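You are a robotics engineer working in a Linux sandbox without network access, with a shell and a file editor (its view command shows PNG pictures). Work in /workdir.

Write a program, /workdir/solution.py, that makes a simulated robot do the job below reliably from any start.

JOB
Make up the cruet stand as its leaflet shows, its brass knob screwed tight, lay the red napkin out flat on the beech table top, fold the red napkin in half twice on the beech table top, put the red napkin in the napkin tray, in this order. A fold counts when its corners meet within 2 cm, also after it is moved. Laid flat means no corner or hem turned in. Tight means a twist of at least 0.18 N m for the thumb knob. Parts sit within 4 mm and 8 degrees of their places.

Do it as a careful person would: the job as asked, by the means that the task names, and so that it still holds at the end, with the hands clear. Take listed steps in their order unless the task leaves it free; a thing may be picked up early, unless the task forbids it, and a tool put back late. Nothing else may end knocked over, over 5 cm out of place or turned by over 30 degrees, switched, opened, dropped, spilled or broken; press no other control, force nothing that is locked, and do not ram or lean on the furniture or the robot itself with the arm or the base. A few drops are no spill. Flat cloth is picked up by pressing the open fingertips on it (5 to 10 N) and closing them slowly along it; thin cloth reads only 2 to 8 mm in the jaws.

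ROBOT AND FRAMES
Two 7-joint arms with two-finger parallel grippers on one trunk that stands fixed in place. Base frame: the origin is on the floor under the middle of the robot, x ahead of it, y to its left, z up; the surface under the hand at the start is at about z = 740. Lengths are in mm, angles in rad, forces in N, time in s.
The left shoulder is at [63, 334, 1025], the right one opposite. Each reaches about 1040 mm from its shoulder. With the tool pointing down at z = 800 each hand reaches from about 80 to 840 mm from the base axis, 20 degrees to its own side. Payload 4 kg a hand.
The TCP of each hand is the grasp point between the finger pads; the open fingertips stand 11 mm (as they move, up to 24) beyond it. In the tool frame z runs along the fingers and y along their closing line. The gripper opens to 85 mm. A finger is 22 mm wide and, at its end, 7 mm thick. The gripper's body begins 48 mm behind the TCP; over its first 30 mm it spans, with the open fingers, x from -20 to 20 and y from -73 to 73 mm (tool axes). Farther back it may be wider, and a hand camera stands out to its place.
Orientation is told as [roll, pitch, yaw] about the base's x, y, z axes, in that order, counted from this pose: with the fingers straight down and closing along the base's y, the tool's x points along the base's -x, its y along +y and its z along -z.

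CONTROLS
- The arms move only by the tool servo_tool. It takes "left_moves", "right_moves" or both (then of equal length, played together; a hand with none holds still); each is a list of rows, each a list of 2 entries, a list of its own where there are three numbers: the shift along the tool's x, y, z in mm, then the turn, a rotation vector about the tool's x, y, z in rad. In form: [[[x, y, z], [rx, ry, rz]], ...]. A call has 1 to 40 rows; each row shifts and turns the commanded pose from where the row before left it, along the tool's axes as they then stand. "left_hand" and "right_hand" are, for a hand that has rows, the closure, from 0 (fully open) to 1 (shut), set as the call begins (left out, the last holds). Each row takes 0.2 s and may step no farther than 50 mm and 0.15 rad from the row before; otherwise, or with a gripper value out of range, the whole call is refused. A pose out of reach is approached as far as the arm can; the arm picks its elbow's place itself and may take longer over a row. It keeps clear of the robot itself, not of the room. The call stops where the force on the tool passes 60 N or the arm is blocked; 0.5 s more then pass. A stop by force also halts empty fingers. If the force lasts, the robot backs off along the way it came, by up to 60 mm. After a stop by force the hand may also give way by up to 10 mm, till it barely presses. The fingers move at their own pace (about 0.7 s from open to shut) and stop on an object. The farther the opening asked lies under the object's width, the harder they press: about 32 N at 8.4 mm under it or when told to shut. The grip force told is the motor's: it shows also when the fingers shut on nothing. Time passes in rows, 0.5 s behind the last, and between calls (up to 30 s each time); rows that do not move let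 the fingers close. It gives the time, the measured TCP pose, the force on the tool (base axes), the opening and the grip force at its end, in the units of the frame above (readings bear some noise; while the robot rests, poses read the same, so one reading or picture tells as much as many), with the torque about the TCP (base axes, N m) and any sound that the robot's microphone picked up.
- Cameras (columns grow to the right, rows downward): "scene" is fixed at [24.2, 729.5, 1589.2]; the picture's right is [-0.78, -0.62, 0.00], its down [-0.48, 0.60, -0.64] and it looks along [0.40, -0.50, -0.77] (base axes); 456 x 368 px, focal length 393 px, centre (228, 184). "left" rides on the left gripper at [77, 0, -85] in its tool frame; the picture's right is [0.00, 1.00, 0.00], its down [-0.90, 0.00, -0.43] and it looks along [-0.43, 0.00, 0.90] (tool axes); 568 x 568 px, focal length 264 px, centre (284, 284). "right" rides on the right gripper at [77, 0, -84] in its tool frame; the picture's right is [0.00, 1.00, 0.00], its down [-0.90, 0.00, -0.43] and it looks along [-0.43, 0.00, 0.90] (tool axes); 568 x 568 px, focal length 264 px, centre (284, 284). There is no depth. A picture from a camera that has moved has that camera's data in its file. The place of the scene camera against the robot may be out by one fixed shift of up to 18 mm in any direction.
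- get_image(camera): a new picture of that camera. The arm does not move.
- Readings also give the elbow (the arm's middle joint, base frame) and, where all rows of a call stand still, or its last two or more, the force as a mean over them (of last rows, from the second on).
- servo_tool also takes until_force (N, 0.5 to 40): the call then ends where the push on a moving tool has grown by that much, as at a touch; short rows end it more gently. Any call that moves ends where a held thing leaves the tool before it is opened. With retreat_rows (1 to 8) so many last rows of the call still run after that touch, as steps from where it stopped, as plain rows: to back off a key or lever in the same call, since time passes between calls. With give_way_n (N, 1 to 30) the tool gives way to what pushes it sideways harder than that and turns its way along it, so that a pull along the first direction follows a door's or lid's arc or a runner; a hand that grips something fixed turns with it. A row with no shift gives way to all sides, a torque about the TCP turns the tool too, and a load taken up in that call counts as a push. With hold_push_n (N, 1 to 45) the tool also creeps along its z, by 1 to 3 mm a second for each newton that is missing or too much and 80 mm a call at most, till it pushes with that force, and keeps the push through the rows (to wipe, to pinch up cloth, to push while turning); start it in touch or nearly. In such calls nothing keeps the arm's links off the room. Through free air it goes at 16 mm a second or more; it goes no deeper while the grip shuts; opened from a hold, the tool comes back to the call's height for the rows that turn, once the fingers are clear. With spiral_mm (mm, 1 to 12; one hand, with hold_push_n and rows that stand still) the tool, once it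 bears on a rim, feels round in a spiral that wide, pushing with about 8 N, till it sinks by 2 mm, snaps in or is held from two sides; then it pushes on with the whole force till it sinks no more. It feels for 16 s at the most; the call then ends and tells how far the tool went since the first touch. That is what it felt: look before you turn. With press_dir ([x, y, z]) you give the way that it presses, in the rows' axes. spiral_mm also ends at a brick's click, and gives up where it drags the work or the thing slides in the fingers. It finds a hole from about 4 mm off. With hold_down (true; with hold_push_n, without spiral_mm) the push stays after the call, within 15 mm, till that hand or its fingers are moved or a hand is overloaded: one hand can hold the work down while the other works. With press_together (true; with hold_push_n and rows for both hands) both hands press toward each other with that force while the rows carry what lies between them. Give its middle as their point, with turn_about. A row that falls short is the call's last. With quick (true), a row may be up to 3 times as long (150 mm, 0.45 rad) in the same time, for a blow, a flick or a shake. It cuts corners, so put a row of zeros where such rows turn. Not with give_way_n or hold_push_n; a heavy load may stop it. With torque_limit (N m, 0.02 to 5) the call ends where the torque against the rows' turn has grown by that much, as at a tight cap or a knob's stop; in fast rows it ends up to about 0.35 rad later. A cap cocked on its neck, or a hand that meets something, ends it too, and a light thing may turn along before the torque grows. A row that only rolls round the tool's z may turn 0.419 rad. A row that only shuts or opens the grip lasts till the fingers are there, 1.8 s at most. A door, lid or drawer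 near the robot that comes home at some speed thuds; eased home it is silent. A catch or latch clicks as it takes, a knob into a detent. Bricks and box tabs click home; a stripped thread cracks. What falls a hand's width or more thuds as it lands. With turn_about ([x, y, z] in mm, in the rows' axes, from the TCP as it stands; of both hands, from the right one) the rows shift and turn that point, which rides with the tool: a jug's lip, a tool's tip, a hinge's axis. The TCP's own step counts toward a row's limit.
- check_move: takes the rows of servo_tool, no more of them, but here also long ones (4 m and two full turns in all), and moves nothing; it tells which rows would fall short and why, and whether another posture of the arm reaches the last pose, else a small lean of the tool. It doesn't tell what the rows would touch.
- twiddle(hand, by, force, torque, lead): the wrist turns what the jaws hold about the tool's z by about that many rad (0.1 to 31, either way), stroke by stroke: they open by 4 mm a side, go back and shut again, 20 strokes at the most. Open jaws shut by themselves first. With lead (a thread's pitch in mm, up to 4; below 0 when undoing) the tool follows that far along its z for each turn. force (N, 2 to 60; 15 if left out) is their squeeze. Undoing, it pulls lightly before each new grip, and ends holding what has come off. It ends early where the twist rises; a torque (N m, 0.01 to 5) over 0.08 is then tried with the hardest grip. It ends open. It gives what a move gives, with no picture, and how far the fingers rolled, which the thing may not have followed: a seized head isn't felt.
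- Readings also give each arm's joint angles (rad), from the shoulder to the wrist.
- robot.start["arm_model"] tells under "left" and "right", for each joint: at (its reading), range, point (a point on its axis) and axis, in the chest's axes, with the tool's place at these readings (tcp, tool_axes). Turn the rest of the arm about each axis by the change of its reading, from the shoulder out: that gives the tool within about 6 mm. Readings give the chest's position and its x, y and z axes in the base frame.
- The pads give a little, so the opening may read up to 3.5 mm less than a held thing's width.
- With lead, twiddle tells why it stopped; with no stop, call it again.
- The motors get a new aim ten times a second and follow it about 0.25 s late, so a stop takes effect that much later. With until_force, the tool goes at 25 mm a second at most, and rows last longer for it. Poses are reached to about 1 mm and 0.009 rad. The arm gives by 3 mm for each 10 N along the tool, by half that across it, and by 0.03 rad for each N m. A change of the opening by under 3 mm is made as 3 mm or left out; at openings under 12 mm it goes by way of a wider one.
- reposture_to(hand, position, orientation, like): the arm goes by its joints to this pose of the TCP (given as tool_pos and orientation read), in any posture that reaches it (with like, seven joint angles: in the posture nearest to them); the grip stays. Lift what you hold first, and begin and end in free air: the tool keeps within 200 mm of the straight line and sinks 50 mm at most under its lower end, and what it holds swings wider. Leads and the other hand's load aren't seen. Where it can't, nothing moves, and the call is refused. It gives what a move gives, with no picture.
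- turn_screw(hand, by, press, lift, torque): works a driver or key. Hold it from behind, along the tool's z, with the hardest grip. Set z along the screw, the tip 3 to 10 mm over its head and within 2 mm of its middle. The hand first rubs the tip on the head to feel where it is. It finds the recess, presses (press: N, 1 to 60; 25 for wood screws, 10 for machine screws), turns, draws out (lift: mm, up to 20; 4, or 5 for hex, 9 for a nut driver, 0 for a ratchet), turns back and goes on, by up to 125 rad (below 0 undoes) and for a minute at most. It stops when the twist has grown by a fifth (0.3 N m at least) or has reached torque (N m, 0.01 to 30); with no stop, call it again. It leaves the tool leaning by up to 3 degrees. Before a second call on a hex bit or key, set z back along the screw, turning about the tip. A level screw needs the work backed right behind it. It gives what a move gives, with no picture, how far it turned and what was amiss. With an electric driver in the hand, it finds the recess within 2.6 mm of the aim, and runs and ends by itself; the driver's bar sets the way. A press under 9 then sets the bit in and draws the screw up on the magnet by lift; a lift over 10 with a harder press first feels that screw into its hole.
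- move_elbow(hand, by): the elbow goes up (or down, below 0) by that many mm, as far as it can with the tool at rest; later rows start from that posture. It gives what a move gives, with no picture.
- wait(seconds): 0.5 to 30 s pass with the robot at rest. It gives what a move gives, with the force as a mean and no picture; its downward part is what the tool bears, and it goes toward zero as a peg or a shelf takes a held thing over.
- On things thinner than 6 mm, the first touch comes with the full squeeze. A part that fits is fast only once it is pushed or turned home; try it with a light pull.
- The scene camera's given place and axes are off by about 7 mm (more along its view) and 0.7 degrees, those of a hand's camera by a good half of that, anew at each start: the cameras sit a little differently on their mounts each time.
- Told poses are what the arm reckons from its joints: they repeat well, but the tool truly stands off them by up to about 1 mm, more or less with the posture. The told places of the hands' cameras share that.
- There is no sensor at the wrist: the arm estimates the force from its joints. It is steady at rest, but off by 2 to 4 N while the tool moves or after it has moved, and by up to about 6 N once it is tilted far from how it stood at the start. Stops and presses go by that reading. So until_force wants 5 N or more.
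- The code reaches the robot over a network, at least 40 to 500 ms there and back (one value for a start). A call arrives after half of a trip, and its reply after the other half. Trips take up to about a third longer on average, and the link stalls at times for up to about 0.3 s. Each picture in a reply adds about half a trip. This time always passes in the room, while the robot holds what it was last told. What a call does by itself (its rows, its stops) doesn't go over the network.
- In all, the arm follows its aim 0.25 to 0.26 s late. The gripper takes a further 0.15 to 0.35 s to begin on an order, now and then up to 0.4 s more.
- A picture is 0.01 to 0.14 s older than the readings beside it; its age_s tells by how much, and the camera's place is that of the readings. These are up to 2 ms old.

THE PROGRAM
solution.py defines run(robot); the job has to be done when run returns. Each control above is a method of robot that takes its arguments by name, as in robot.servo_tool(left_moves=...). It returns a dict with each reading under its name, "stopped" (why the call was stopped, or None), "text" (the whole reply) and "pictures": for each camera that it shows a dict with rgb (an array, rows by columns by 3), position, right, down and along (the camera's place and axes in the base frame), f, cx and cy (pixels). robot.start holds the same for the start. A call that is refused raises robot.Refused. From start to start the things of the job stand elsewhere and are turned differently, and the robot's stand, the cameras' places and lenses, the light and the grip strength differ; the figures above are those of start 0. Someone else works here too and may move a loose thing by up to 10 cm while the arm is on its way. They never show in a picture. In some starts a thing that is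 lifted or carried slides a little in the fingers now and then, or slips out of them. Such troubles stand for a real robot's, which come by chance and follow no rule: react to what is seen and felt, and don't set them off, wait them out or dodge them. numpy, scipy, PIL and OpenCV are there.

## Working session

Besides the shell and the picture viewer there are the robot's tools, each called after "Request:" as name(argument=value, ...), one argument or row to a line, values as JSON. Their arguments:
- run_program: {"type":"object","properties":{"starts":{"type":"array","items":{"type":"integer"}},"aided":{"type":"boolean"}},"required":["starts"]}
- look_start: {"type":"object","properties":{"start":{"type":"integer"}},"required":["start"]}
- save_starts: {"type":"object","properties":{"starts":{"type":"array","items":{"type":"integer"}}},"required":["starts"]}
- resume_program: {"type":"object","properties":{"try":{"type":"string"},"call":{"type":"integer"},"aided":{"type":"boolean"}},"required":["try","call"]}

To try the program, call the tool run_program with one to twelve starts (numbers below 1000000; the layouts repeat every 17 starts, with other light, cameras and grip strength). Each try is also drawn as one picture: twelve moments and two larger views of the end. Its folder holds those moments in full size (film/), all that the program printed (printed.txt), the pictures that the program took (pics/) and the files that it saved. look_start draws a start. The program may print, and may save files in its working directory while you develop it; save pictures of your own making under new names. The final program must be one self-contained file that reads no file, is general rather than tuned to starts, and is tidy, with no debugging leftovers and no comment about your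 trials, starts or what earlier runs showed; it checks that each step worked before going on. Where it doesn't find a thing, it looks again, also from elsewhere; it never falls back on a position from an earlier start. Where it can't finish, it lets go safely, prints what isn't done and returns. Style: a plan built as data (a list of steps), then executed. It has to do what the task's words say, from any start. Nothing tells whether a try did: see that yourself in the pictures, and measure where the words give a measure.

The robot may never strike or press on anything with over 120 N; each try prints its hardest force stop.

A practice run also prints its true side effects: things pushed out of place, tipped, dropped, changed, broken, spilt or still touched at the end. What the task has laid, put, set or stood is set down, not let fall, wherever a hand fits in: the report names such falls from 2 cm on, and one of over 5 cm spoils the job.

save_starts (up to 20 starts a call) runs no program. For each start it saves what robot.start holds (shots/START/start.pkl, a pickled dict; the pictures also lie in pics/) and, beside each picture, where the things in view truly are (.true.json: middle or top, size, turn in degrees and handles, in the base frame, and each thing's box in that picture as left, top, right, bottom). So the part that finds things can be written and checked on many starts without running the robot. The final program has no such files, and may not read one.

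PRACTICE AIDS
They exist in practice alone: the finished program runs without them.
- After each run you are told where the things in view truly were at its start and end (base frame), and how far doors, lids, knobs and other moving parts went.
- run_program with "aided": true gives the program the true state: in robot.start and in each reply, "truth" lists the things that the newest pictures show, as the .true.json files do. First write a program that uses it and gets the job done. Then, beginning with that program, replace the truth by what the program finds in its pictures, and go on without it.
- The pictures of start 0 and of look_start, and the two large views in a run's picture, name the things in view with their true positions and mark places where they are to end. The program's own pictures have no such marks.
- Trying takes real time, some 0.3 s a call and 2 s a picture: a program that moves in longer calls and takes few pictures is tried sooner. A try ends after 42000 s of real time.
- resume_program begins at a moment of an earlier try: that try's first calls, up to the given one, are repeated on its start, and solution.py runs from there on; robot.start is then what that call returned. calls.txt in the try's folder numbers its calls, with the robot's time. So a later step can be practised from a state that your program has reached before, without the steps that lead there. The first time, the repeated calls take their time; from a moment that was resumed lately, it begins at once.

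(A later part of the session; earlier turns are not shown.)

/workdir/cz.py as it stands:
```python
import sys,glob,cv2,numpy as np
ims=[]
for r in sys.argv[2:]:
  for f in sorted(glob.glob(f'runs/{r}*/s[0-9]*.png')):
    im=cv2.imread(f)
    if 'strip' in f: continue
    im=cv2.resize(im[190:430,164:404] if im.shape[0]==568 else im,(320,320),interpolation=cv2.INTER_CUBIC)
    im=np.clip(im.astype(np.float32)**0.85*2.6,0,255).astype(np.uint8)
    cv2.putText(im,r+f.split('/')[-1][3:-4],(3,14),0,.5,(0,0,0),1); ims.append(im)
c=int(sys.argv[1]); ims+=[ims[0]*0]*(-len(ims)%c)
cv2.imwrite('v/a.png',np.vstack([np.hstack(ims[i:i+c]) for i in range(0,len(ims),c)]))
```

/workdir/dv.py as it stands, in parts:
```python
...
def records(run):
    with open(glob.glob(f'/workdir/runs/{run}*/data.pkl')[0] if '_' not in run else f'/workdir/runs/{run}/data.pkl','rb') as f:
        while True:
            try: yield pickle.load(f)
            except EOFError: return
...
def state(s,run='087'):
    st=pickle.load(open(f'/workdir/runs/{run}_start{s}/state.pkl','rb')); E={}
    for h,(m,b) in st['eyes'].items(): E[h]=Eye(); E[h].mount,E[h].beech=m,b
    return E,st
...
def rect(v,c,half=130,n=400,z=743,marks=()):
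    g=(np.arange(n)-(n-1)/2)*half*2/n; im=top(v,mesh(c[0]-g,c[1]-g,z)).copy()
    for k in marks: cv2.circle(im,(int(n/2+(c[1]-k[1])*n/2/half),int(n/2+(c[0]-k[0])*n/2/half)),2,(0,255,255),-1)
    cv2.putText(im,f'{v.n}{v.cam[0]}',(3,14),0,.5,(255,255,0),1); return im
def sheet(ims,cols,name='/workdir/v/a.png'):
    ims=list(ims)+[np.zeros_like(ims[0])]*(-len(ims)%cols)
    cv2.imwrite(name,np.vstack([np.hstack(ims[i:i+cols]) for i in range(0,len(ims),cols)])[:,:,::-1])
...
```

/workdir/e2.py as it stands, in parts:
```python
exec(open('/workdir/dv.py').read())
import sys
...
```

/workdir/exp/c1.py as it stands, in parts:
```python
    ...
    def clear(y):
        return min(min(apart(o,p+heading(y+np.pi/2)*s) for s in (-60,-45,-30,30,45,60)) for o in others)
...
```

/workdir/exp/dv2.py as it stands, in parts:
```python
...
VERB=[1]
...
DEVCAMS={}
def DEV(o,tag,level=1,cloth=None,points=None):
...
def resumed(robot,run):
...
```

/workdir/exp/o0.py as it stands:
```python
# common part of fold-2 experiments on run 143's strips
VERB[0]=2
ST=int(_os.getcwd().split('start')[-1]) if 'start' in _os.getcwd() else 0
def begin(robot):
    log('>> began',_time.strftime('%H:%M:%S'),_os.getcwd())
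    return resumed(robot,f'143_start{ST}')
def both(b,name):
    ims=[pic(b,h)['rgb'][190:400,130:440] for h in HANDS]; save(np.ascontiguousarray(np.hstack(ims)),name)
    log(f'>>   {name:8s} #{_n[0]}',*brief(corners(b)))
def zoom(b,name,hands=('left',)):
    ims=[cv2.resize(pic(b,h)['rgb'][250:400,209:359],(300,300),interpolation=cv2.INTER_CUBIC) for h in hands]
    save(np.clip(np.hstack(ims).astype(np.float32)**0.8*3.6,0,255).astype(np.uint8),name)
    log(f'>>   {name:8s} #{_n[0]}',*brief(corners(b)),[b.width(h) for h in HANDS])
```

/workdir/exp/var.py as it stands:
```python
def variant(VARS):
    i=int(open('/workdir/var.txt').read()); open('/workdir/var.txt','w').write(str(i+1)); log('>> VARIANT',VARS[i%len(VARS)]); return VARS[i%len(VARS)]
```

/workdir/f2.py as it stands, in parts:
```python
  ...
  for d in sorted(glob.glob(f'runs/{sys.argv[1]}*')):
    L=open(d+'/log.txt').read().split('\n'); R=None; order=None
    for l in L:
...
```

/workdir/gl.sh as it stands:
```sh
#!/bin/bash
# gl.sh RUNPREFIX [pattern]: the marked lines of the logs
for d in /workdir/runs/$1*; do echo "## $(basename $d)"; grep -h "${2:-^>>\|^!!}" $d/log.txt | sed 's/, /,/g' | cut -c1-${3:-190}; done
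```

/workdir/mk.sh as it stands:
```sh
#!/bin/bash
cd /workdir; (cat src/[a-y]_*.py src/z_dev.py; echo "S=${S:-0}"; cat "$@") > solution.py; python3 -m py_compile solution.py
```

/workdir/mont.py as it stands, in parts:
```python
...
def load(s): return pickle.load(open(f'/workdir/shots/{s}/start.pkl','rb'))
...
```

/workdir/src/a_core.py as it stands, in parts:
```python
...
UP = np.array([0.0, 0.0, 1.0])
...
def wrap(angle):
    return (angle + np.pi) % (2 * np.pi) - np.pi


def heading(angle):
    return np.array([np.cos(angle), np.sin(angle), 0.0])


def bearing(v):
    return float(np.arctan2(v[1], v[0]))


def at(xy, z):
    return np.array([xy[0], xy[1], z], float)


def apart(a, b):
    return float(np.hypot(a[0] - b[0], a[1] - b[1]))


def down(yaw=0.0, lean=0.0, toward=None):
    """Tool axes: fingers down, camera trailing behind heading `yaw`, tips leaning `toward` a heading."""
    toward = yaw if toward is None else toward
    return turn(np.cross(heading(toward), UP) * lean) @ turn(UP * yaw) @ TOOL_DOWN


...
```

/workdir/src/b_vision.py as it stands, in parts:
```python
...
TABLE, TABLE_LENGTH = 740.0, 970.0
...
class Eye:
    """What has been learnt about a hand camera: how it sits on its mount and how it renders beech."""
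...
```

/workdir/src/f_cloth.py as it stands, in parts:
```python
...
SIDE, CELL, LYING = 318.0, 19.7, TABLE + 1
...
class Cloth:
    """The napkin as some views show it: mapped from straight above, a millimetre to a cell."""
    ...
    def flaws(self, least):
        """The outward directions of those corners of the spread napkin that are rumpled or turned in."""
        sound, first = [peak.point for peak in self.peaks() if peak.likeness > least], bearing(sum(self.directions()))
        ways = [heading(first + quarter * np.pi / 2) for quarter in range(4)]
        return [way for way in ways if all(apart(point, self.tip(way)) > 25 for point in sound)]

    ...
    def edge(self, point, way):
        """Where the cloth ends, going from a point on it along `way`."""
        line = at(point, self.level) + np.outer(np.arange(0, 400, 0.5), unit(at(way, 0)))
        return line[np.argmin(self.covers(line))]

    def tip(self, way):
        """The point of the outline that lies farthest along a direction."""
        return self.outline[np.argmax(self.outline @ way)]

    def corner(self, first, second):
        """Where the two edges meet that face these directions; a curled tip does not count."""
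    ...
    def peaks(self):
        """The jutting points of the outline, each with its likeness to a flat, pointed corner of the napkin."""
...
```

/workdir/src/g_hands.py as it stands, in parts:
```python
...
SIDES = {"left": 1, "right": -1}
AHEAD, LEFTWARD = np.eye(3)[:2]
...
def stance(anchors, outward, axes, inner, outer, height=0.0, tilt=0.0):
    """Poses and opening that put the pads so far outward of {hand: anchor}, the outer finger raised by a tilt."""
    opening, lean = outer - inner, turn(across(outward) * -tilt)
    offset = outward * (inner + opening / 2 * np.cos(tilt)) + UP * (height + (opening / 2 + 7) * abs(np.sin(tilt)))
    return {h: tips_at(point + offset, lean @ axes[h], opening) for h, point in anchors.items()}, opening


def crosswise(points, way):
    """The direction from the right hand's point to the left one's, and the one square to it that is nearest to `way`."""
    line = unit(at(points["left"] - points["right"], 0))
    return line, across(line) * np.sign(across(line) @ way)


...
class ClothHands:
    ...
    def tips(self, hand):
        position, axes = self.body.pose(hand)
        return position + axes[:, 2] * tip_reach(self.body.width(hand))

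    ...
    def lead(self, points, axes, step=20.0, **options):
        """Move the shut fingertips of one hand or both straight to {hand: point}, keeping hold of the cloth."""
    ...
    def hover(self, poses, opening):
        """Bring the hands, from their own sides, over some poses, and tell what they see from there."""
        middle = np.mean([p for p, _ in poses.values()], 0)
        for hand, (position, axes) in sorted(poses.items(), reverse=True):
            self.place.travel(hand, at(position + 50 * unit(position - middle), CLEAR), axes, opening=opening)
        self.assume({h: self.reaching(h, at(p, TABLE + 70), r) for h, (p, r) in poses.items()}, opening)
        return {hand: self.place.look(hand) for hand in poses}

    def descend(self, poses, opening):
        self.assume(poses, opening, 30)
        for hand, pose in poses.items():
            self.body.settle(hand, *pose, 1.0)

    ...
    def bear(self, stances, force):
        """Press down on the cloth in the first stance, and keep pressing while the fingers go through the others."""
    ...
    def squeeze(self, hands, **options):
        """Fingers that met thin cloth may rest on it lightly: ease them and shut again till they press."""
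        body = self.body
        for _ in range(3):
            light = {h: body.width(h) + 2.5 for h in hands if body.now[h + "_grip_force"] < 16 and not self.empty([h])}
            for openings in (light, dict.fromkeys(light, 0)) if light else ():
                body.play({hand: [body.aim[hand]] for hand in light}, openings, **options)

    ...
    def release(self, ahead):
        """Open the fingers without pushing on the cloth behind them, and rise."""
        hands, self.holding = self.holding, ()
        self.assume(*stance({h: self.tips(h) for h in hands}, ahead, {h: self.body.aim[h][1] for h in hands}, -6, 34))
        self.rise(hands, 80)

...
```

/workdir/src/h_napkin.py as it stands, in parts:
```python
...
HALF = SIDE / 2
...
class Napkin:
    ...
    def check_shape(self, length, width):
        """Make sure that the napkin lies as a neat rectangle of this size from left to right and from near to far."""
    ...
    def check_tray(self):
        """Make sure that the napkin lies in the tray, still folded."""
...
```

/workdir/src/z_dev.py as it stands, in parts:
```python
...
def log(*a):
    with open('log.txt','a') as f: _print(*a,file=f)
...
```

View /workdir/v/a.png

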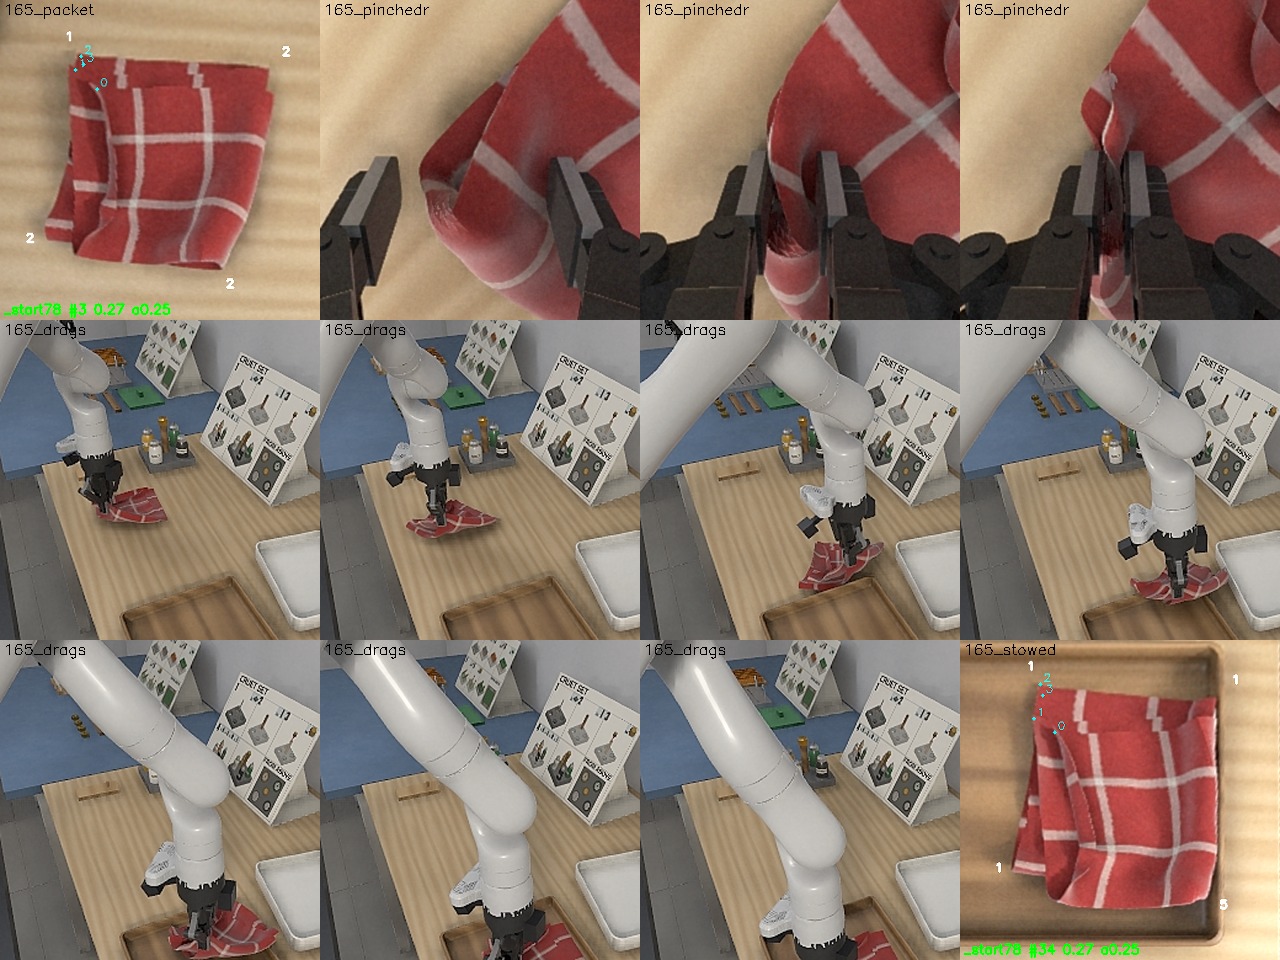

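```bash
cd /workdir
cat > exp/q4.py <<'E'
V=variant(eval(open('/workdir/vars.txt').read()))
def stow3(self,bite=29,force=10,where=0.55):
    hands, hand, cloth, body = self.hands, "right", self.cloth, self.body
    tray = self.tray
    ends = {h: cloth.corner(-LEFTWARD, sign * AHEAD) for h, sign in SIDES.items()}
    line, out = crosswise(ends, -LEFTWARD)
    spine = cloth.edge(where*ends['left']+(1-where)*ends['right'] - 25 * out, out)
    axes={hand:down(bearing(line))}
    view=hands.hover(*stance({hand:spine},out,axes,-bite,8))[hand]; spine=Cloth([view],spine,110,LYING+6).edge(spine-25*out,out)
    pins={hand:at(spine-bite*out,TABLE+16)}
    stances = [stance(pins, out, axes, 0, w, tilt=-1.5 / (w + 7)) for w in np.linspace(bite+10, 16, 3)]
    hands.descend(*stances[0]); hands.bear(stances[:1],force); DEV(self,'pinched',1); hands.bear(stances,force); DEV(self,'pinched',1)
    hands.bear([({hand:(body.aim[hand][0]-5*out,body.aim[hand][1])},0)],5)
    hands.squeeze([hand]); hands.holding=(hand,); DEV(self,'pinched',1)
    yaw = wrap(4 * tray.angle) / 4
    way, goal = heading(yaw - np.pi / 2), tray.middle + np.clip((spine - tray.middle) @ heading(yaw), -10, 10) * heading(yaw)
    hands.lead({hand: hands.tips(hand) + 25 * out + 30 * UP}, axes); DEV(self,'pinched',1)
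    for along, height in ((-160, 50), (-50, 50), (20, 40), (52, 12)):
        if (goal + along * way - hands.tips(hand)) @ way > 0:
            hands.lead({hand: goal + along * way + height * UP}, {hand: down(yaw)})
            DEV(self, "drag", 1)
    hands.release(way)
def run(robot):
    nk,b=resumed(robot,f'158_start{ST}'); log('>> began',_time.strftime('%H:%M:%S'))
    VERB[0]=1; DEVCAMS.clear(); DEVCAMS.update(pressed='r',pinched='r')
    nk.check_shape(HALF,HALF)
    stow3(nk,**V); nk.check_tray()
E
echo "[{}]" > vars.txt; S=78 ./mk.sh exp/dv2.py exp/var.py exp/o0.py exp/q4.py
```

```text
(no output)
```

Request:
resume_program(
  try="164_start78",
  call=574,
  aided=true,
)

```text
start 78: the program ran to its end; ended at 1312 s after 35 calls; force stops 0; side effects: none; picture: runs/166_start78/film.png
truly, at the start (base frame, mm): cruet stand middle [633.0, 317.0, 803.0], turned -4.0 degrees; handle post middle [464.0, 329.0, 796.0], turned -92.0 degrees; salt shaker middle [339.0, 191.0, 778.0], turned -53.0 degrees; pepper shaker middle [556.0, 151.0, 778.0], turned -170.0 degrees; sesame oil cruet middle [529.0, 69.0, 784.0], turned -12.0 degrees; rice vinegar cruet middle [448.0, 1.0, 784.0], turned 9.0 degrees; thumb knob middle [353.0, 390.0, 751.0], turned -68.0 degrees; red napkin middle [722.0, -320.0, 770.0], its own corners [[682.0, -197.0, 759.0], [629.0, -376.0, 756.0], [782.0, -439.0, 757.0], [809.0, -262.0, 757.0]], 32% lying open; beech table top top [648.0, -50.0, 740.0], turned -90.0 degrees; napkin tray top [458.0, -370.0, 745.0], turned -90.0 degrees; peg board middle [434.0, 330.0, 755.0], turned -92.0 degrees; napkin tray middle [458.0, -370.0, 754.0], turned -90.0 degrees; leaflet middle [869.0, 173.0, 873.0],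 turned -87.0 degrees
truly, at the end (base frame, mm): cruet stand middle [633.0, 317.0, 803.0], turned -4.0 degrees; handle post middle [632.0, 317.0, 810.0], turned -90.0 degrees; salt shaker middle [591.0, 280.0, 790.0], turned -15.0 degrees; pepper shaker middle [669.0, 275.0, 790.0], turned -35.0 degrees; sesame oil cruet middle [595.0, 359.0, 796.0], turned -79.0 degrees; rice vinegar cruet middle [674.0, 354.0, 796.0], turned -133.0 degrees; thumb knob middle [633.0, 317.0, 865.0], turned 38.0 degrees; red napkin middle [454.0, -376.0, 750.0], its own corners [[522.0, -313.0, 751.0], [525.0, -300.0, 758.0], [541.0, -304.0, 752.0], [524.0, -302.0, 746.0]], 27% lying open; beech table top top [648.0, -50.0, 740.0], turned -90.0 degrees; napkin tray top [458.0, -370.0, 745.0], turned -90.0 degrees; napkin tray middle [458.0, -370.0, 754.0], turned -90.0 degrees; peg board middle [434.0, 330.0, 755.0], turned -92.0 degrees; linen basket middle [720.0, -321.0, 758.0], turned -100.0 degrees; splash collar middle [423.0, -665.0, 753.0], turned -90.0 degrees
```

```bash
cd /workdir; ./gl.sh 166 | sed 's/tips.*85.1),//' | cut -c1-170; python3 cz.py 6 166
```

```text
## 166_start78
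>> VARIANT {}
>> began 21:15:32
>> packet call 3 t 1268.1 open 0.27 area 0.25 order 3210 [550,179,741] [[7,2,5],[-4,7,12],[-20,-11,18]] SPREAD 32 29
>>   size [168. 173.] 1.0
>>   pinched  #10 order 3210 [550,179,741] [[8,2,5],[-4,7,12],[-20,-11,17]] SPREAD 33 30 ([475,47,741],38.8)]
>>   pinched  #14 order 3021 [550,178,741] [[-12,-7,4],[10,0,6],[-2,5,12]] SPREAD 23 23 ([477,54,742],17.1)]
>>   pinched  #20 order 3021 [558,177,741] [[-10,-7,4],[10,0,5],[-2,5,12]] SPREAD 21 21 ([477,57,743],2.7)]
>>   pinched  #22 order 3021 [555,143,741] [[-10,-6,4],[10,-1,6],[-1,5,12]] SPREAD 20 20 ([469,32,770],2.7)]
>>   drag     #24 order 3021 [525,-102,741] [[-8,-8,4],[10,2,5],[-3,5,12]] SPREAD 20 20 ([471,-215,797],2.7)]
>>   drag     #26 order 3210 [529,-207,741] [[12,2,1],[-1,8,2],[-6,-7,3]] SPREAD 20 20 ([471,-325,797],2.7)]
>>   drag     #28 order 3021 [525,-272,746] [[-3,-10,6],[17,-3,6],[1,2,12]] SPREAD 21 21 ([470,-395,787],2.7)]
>>   drag     #30 order 3021 [525,-292,746] [[-2,-11,5],[17,-3,6],[1,2,12]] SPREAD 20 20 ([470,-427,759],2.7)]
>> stowed call 35 t 1311.5 open 0.27 area 0.245 order 3021 [524,-302,746] [[-2,-11,5],[17,-2,6],[1,2,12]] SPREAD 21 21
>>   size [159. 176.] 0.98
```

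View /workdir/v/a.png

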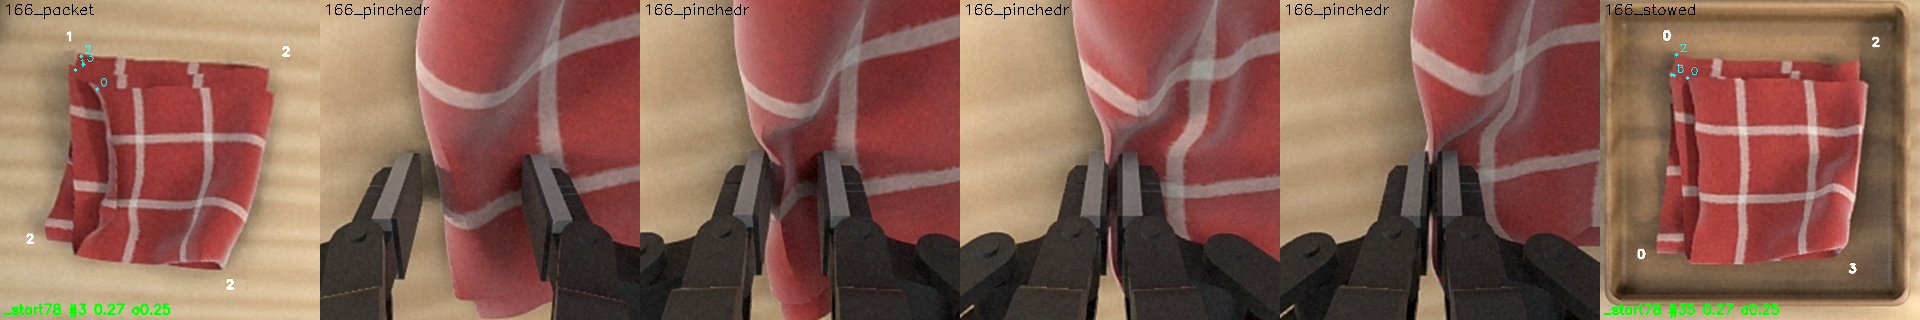

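```bash
cd /workdir
grep -n -B7 "FAILED fold2" runs/158_start83/log.txt | cut -c1-330 | head -12; cat > e3.py <<'E'
exec(open('/workdir/dv.py').read())
import sys
ims=[]
for d in sorted(glob.glob('runs/158_*')):
    run=d.split('/')[-1]; L=open(d+'/log.txt').read()
    ns={int(m[0]):m for m in re.findall(r'>> look call (\d+) t \S+ open (\S+) area (0\.9\d*|1\.\d*).*\n>>   flaws ([1-4]) (\w+)',L)}
    if not ns: continue
    st=pickle.load(open(d+'/state.pkl','rb')); E={}
    for h,(m,b) in st['eyes'].items(): E[h]=Eye(); E[h].mount,E[h].beech=m,b
    for r in records(run):
        if r['n'] in ns:
            v=view(r,E); cl=Cloth([v],st['spot'],330)
            for w in cl.flaws(0.65):
                t=cl.tip(w); im=rect(v,t-30*w,50,160,741,v.C); c=min(v.C,key=lambda c:apart(c,t)); lk=[p.likeness for p in cl.peaks() if apart(p.point,t)<25]
                cv2.putText(im,f"s{run[-2:]} {ns[r['n']][4][0]} z{c[2]-740:.0f} L{max(lk+[0])*100:.0f} o{ns[r['n']][1][1:]}",(2,155),0,.4,(255,255,255),1); ims.append(im)
print(len(ims)); sheet(ims[:50],10)
E
python3 e3.py
```

```text
566-#507 1136.3 servo R1 [393.9, 30.6, 772.9] [0.04, -0.12, -0.09] q[1.8, 0.7, 0.6, 1.6] F[-8, 2, 0] w53.2 g0.1  [3s] 
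567-#508 1137.2 servo R1 [394.2, 30.5, 772.4] [0.04, -0.12, -0.09] q[1.8, 0.7, 0.6, 1.6] F[-9, 3, 2] w53.2 g0.0  [3s] 
568-#509 1139.4 servo L7 [483.4, 27.6, 762.1] [-0.04, -0.08, 3.06] q[1.5, -0.2, 0.9, -0.4] F[11, -4, 4] w53.6 g0.9 R7 [395.1, 30.9, 762.7] [0.03, -0.12, -0.1] q[1.8, 0.7, 0.6, 1.6] F[-13, 4, 4] w53.2 g0.5  [7s] 
569-#510 1140.8 servo L3 [483.2, 31.5, 764.0] [-0.04, -0.07, 3.06] q[1.5, -0.2, 0.9, -0.4] F[14, -6, 6] w40.7 g1.3 R3 [393.9, 34.0, 764.6] [0.04, -0.12, -0.09] q[1.8, 0.7, 0.6, 1.6] F[-12, 2, 4] w40.7 g1.8  [5s] 
570-#511 1142.7 servo L3 [482.6, 37.5, 765.3] [-0.06, -0.07, 3.05] q[1.5, -0.2, 0.9, -0.4] F[14, -8, 7] w28.1 g1.6 R3 [394.2, 41.4, 766.2] [0.07, -0.12, -0.1] q[1.8, 0.7, 0.6, 1.6] F[-17, 1, 6] w28.1 g1.7  [7s] 
571-#512 1144.5 servo L3 [482.3, 44.4, 765.9] [-0.1, -0.08, 3.06] q[1.5, -0.1, 0.9, -0.4] F[16, -8, 4] w16.3 g2.2 R3 [394.1, 47.3, 766.7] [0.11, -0.12, -0.1] q[1.8, 0.7, 0.5, 1.6] F[-19, 3, 4] w14.8 g0.1  [7s] 
572-#513 1145.4 servo L1 [481.9, 44.5, 766.0] [-0.1, -0.08, 3.06] q[1.5, -0.1, 0.9, -0.4] F[-1, 0, 1] w15.6 g0.1 R1 [394.3, 46.9, 766.8] [0.1, -0.13, -0.1] q[1.8, 0.7, 0.5, 1.6] F[1, -1, 0] w14.8 g0.1 stopped in row 1 (left hand): the arm was blocked (hand on the other arm);  [4s] {'stops so far': '1'}
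573:!! FAILED fold2 513 stopped in row 1 (left hand): the arm was blocked (hand on the other arm); the commanded pose is now the measured one
--
778-#679 1436.4 servo R1 [430.6, 15.3, 771.8] [0.03, -0.12, -0.1] q[1.7, 0.7, 0.6, 1.7] F[-6, 1, 1] w56.2 g0.1  [1s] {'stops so far': '1'}
779-#680 1437.4 servo R1 [431.0, 15.1, 771.5] [0.03, -0.13, -0.1] q[1.7, 0.7, 0.6, 1.7] F[-8, 1, 3] w56.2 g0.1  [1s] {'stops so far': '1'}
780-#681 1439.5 servo L7 [520.2, 8.5, 761.4] [-0.03, -0.07, 3.04] q[1.3, -0.2, 1.0, -0.3] F[7, -1, 4] w56.2 g0.0 R7 [431.5, 15.2, 761.6] [0.03, -0.12, -0.1] q[1.7, 0.7, 0.6, 1.7] F[-8, 1, 6] w56.6 g1.9  [7s] {'stops so far': '1'}
40
```

View /workdir/v/a.png

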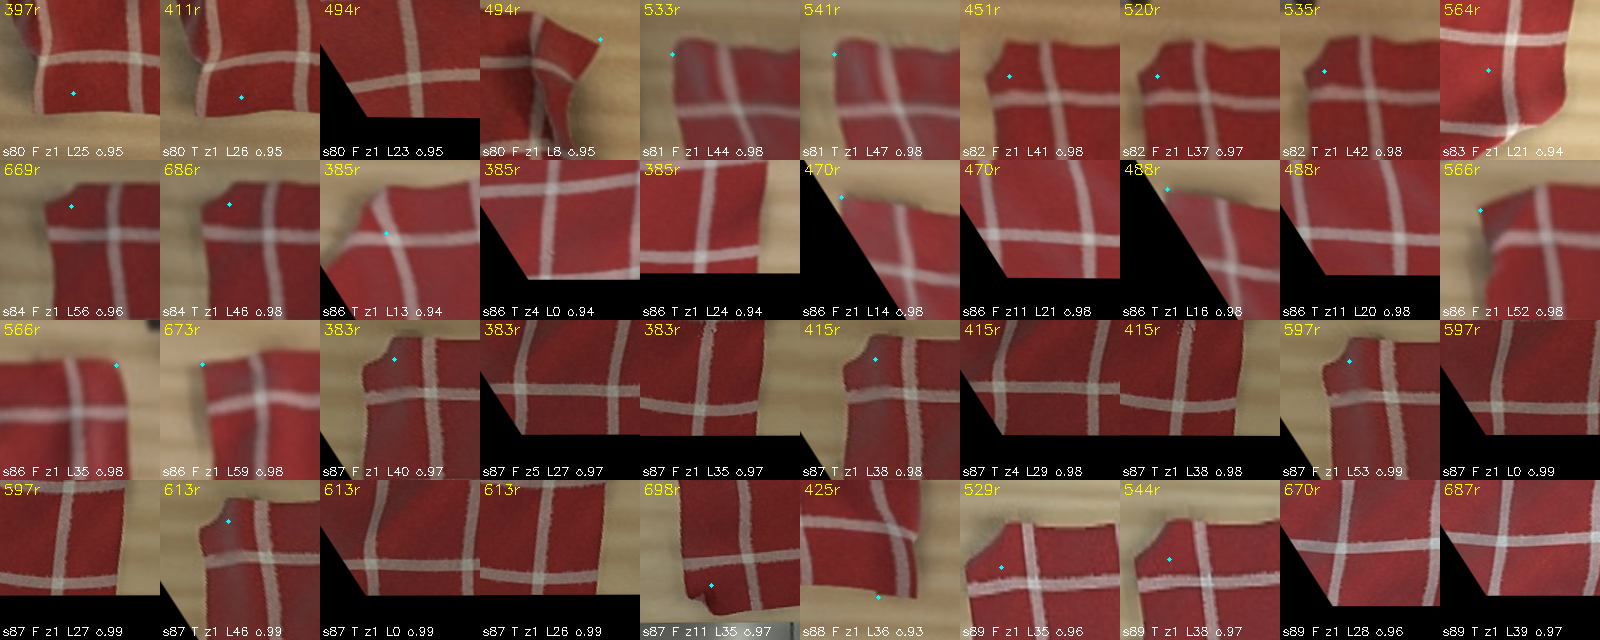

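```bash
cd /workdir && cat > w1.py <<'E'
import re,glob,collections,sys
S=collections.defaultdict(list)
for f in sorted(glob.glob(f'runs/{sys.argv[1]}_*/log.txt')):
    L=[l for l in open(f) if l[:2] in('>>','!!')]
    for i,l in enumerate(L):
        if ' pinched ' in l:
            w=[float(x) for x in re.findall(r'\], ([\d.]+)\)',l)]; nxt=[m for m in L[i+1:i+5]]; ears=[m.split()[-1] for m in nxt if ' ear ' in m]
            t=next((m for m in nxt if 'taut' in m or 'FAILED' in m),'')
            if ears:
                res=next((m.strip()[3:60] for m in L[i+1:] if 'RESULT1' in m or 'FAILED' in m),'')
                print(f[14:16],w,ears,t.split()[1],re.findall(r'\], ([\d.]+)\)',t),res)
            for h,x in zip(('left','right'),w): S[x if x<3.3 else 9].append('FAILED' in t and h in t)
print({k:f'{sum(v)}/{len(v)}' for k,v in sorted(S.items())})
E
python3 w1.py 158; grep -h FAILED runs/158*/log.txt | cut -d' ' -f3,5-14 | sort | uniq -c | sort -rn | head -20
```

```text
78 [1.9, 1.9] ['8.0', '7.0'] taut230 ['1.9', '1.9'] RESULT1 10
80 [2.0, 2.0] ['11.5', '11.5'] taut229 ['2.0', '2.0'] RESULT1 17
81 [1.9, 1.9] ['12.5', 'None'] taut245 ['1.9', '1.9'] RESULT1 34
82 [2.0, 2.0] ['10.5', '16.5'] taut215 ['2.0', '2.0'] FAILED fold1 438 the fingers took too much of the corners
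82 [7.7, 2.0] ['None', '19.5'] taut220 ['7.7', '2.0'] FAILED fold1 507 the fingers took too much of the corners
82 [1.5, 2.0] ['7.0', '10.0'] FAILED [] FAILED fold1 634 the napkin is not in the left hand
83 [1.9, 1.5] ['8.0', '13.5'] taut229 ['1.9', '1.5'] RESULT1 17
83 [1.9, 1.9] ['5.5', '2.5'] taut231 ['1.9', '1.9'] RESULT1 9
84 [1.9, 1.9] ['12.5', '17.0'] taut230 ['1.9', '1.9'] RESULT1 7
85 [2.0, 2.0] ['9.5', '7.0'] taut228 ['2.0', '2.0'] RESULT1 5
86 [2.0, 2.0] ['8.5', '9.0'] taut231 ['2.0', '2.0'] RESULT1 15
87 [1.2, 2.9] ['18.0', '5.0'] FAILED [] FAILED fold1 735 the napkin is not in the right hand
88 [2.1, 2.1] ['15.5', '14.0'] taut232 ['2.1', '2.1'] RESULT1 11
90 [2.1, 1.5] ['9.5', '11.5'] taut244 ['2.1', '1.5'] RESULT1 45
90 [2.1, 2.1] ['15.5', '12.0'] taut228 ['2.1', '2.1'] RESULT1 10
{0.9: '0/1', 1.2: '0/6', 1.5: '1/12', 1.6: '0/12', 1.7: '0/4', 1.9: '0/45', 2.0: '0/65', 2.1: '0/19', 2.3: '0/11', 2.4: '0/2', 2.5: '0/1', 2.6: '0/1', 2.7: '0/1', 2.9: '1/2', 3.0: '0/1', 3.2: '0/5', 9: '0/10'}
      2 fold2 stopped in row 1 (left hand): the arm was blocked
      2 fold1 the fingers took too much of the corners
      1 put sesame oil cruet in its well 205 stopped in row
      1 put post over the rod 33 the handle post has turned
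      1 fold1 the napkin is not in the right hand
      1 fold1 the napkin is not in the left hand
      1 check2 the right hand cannot reach [414. 265. 910.]
```

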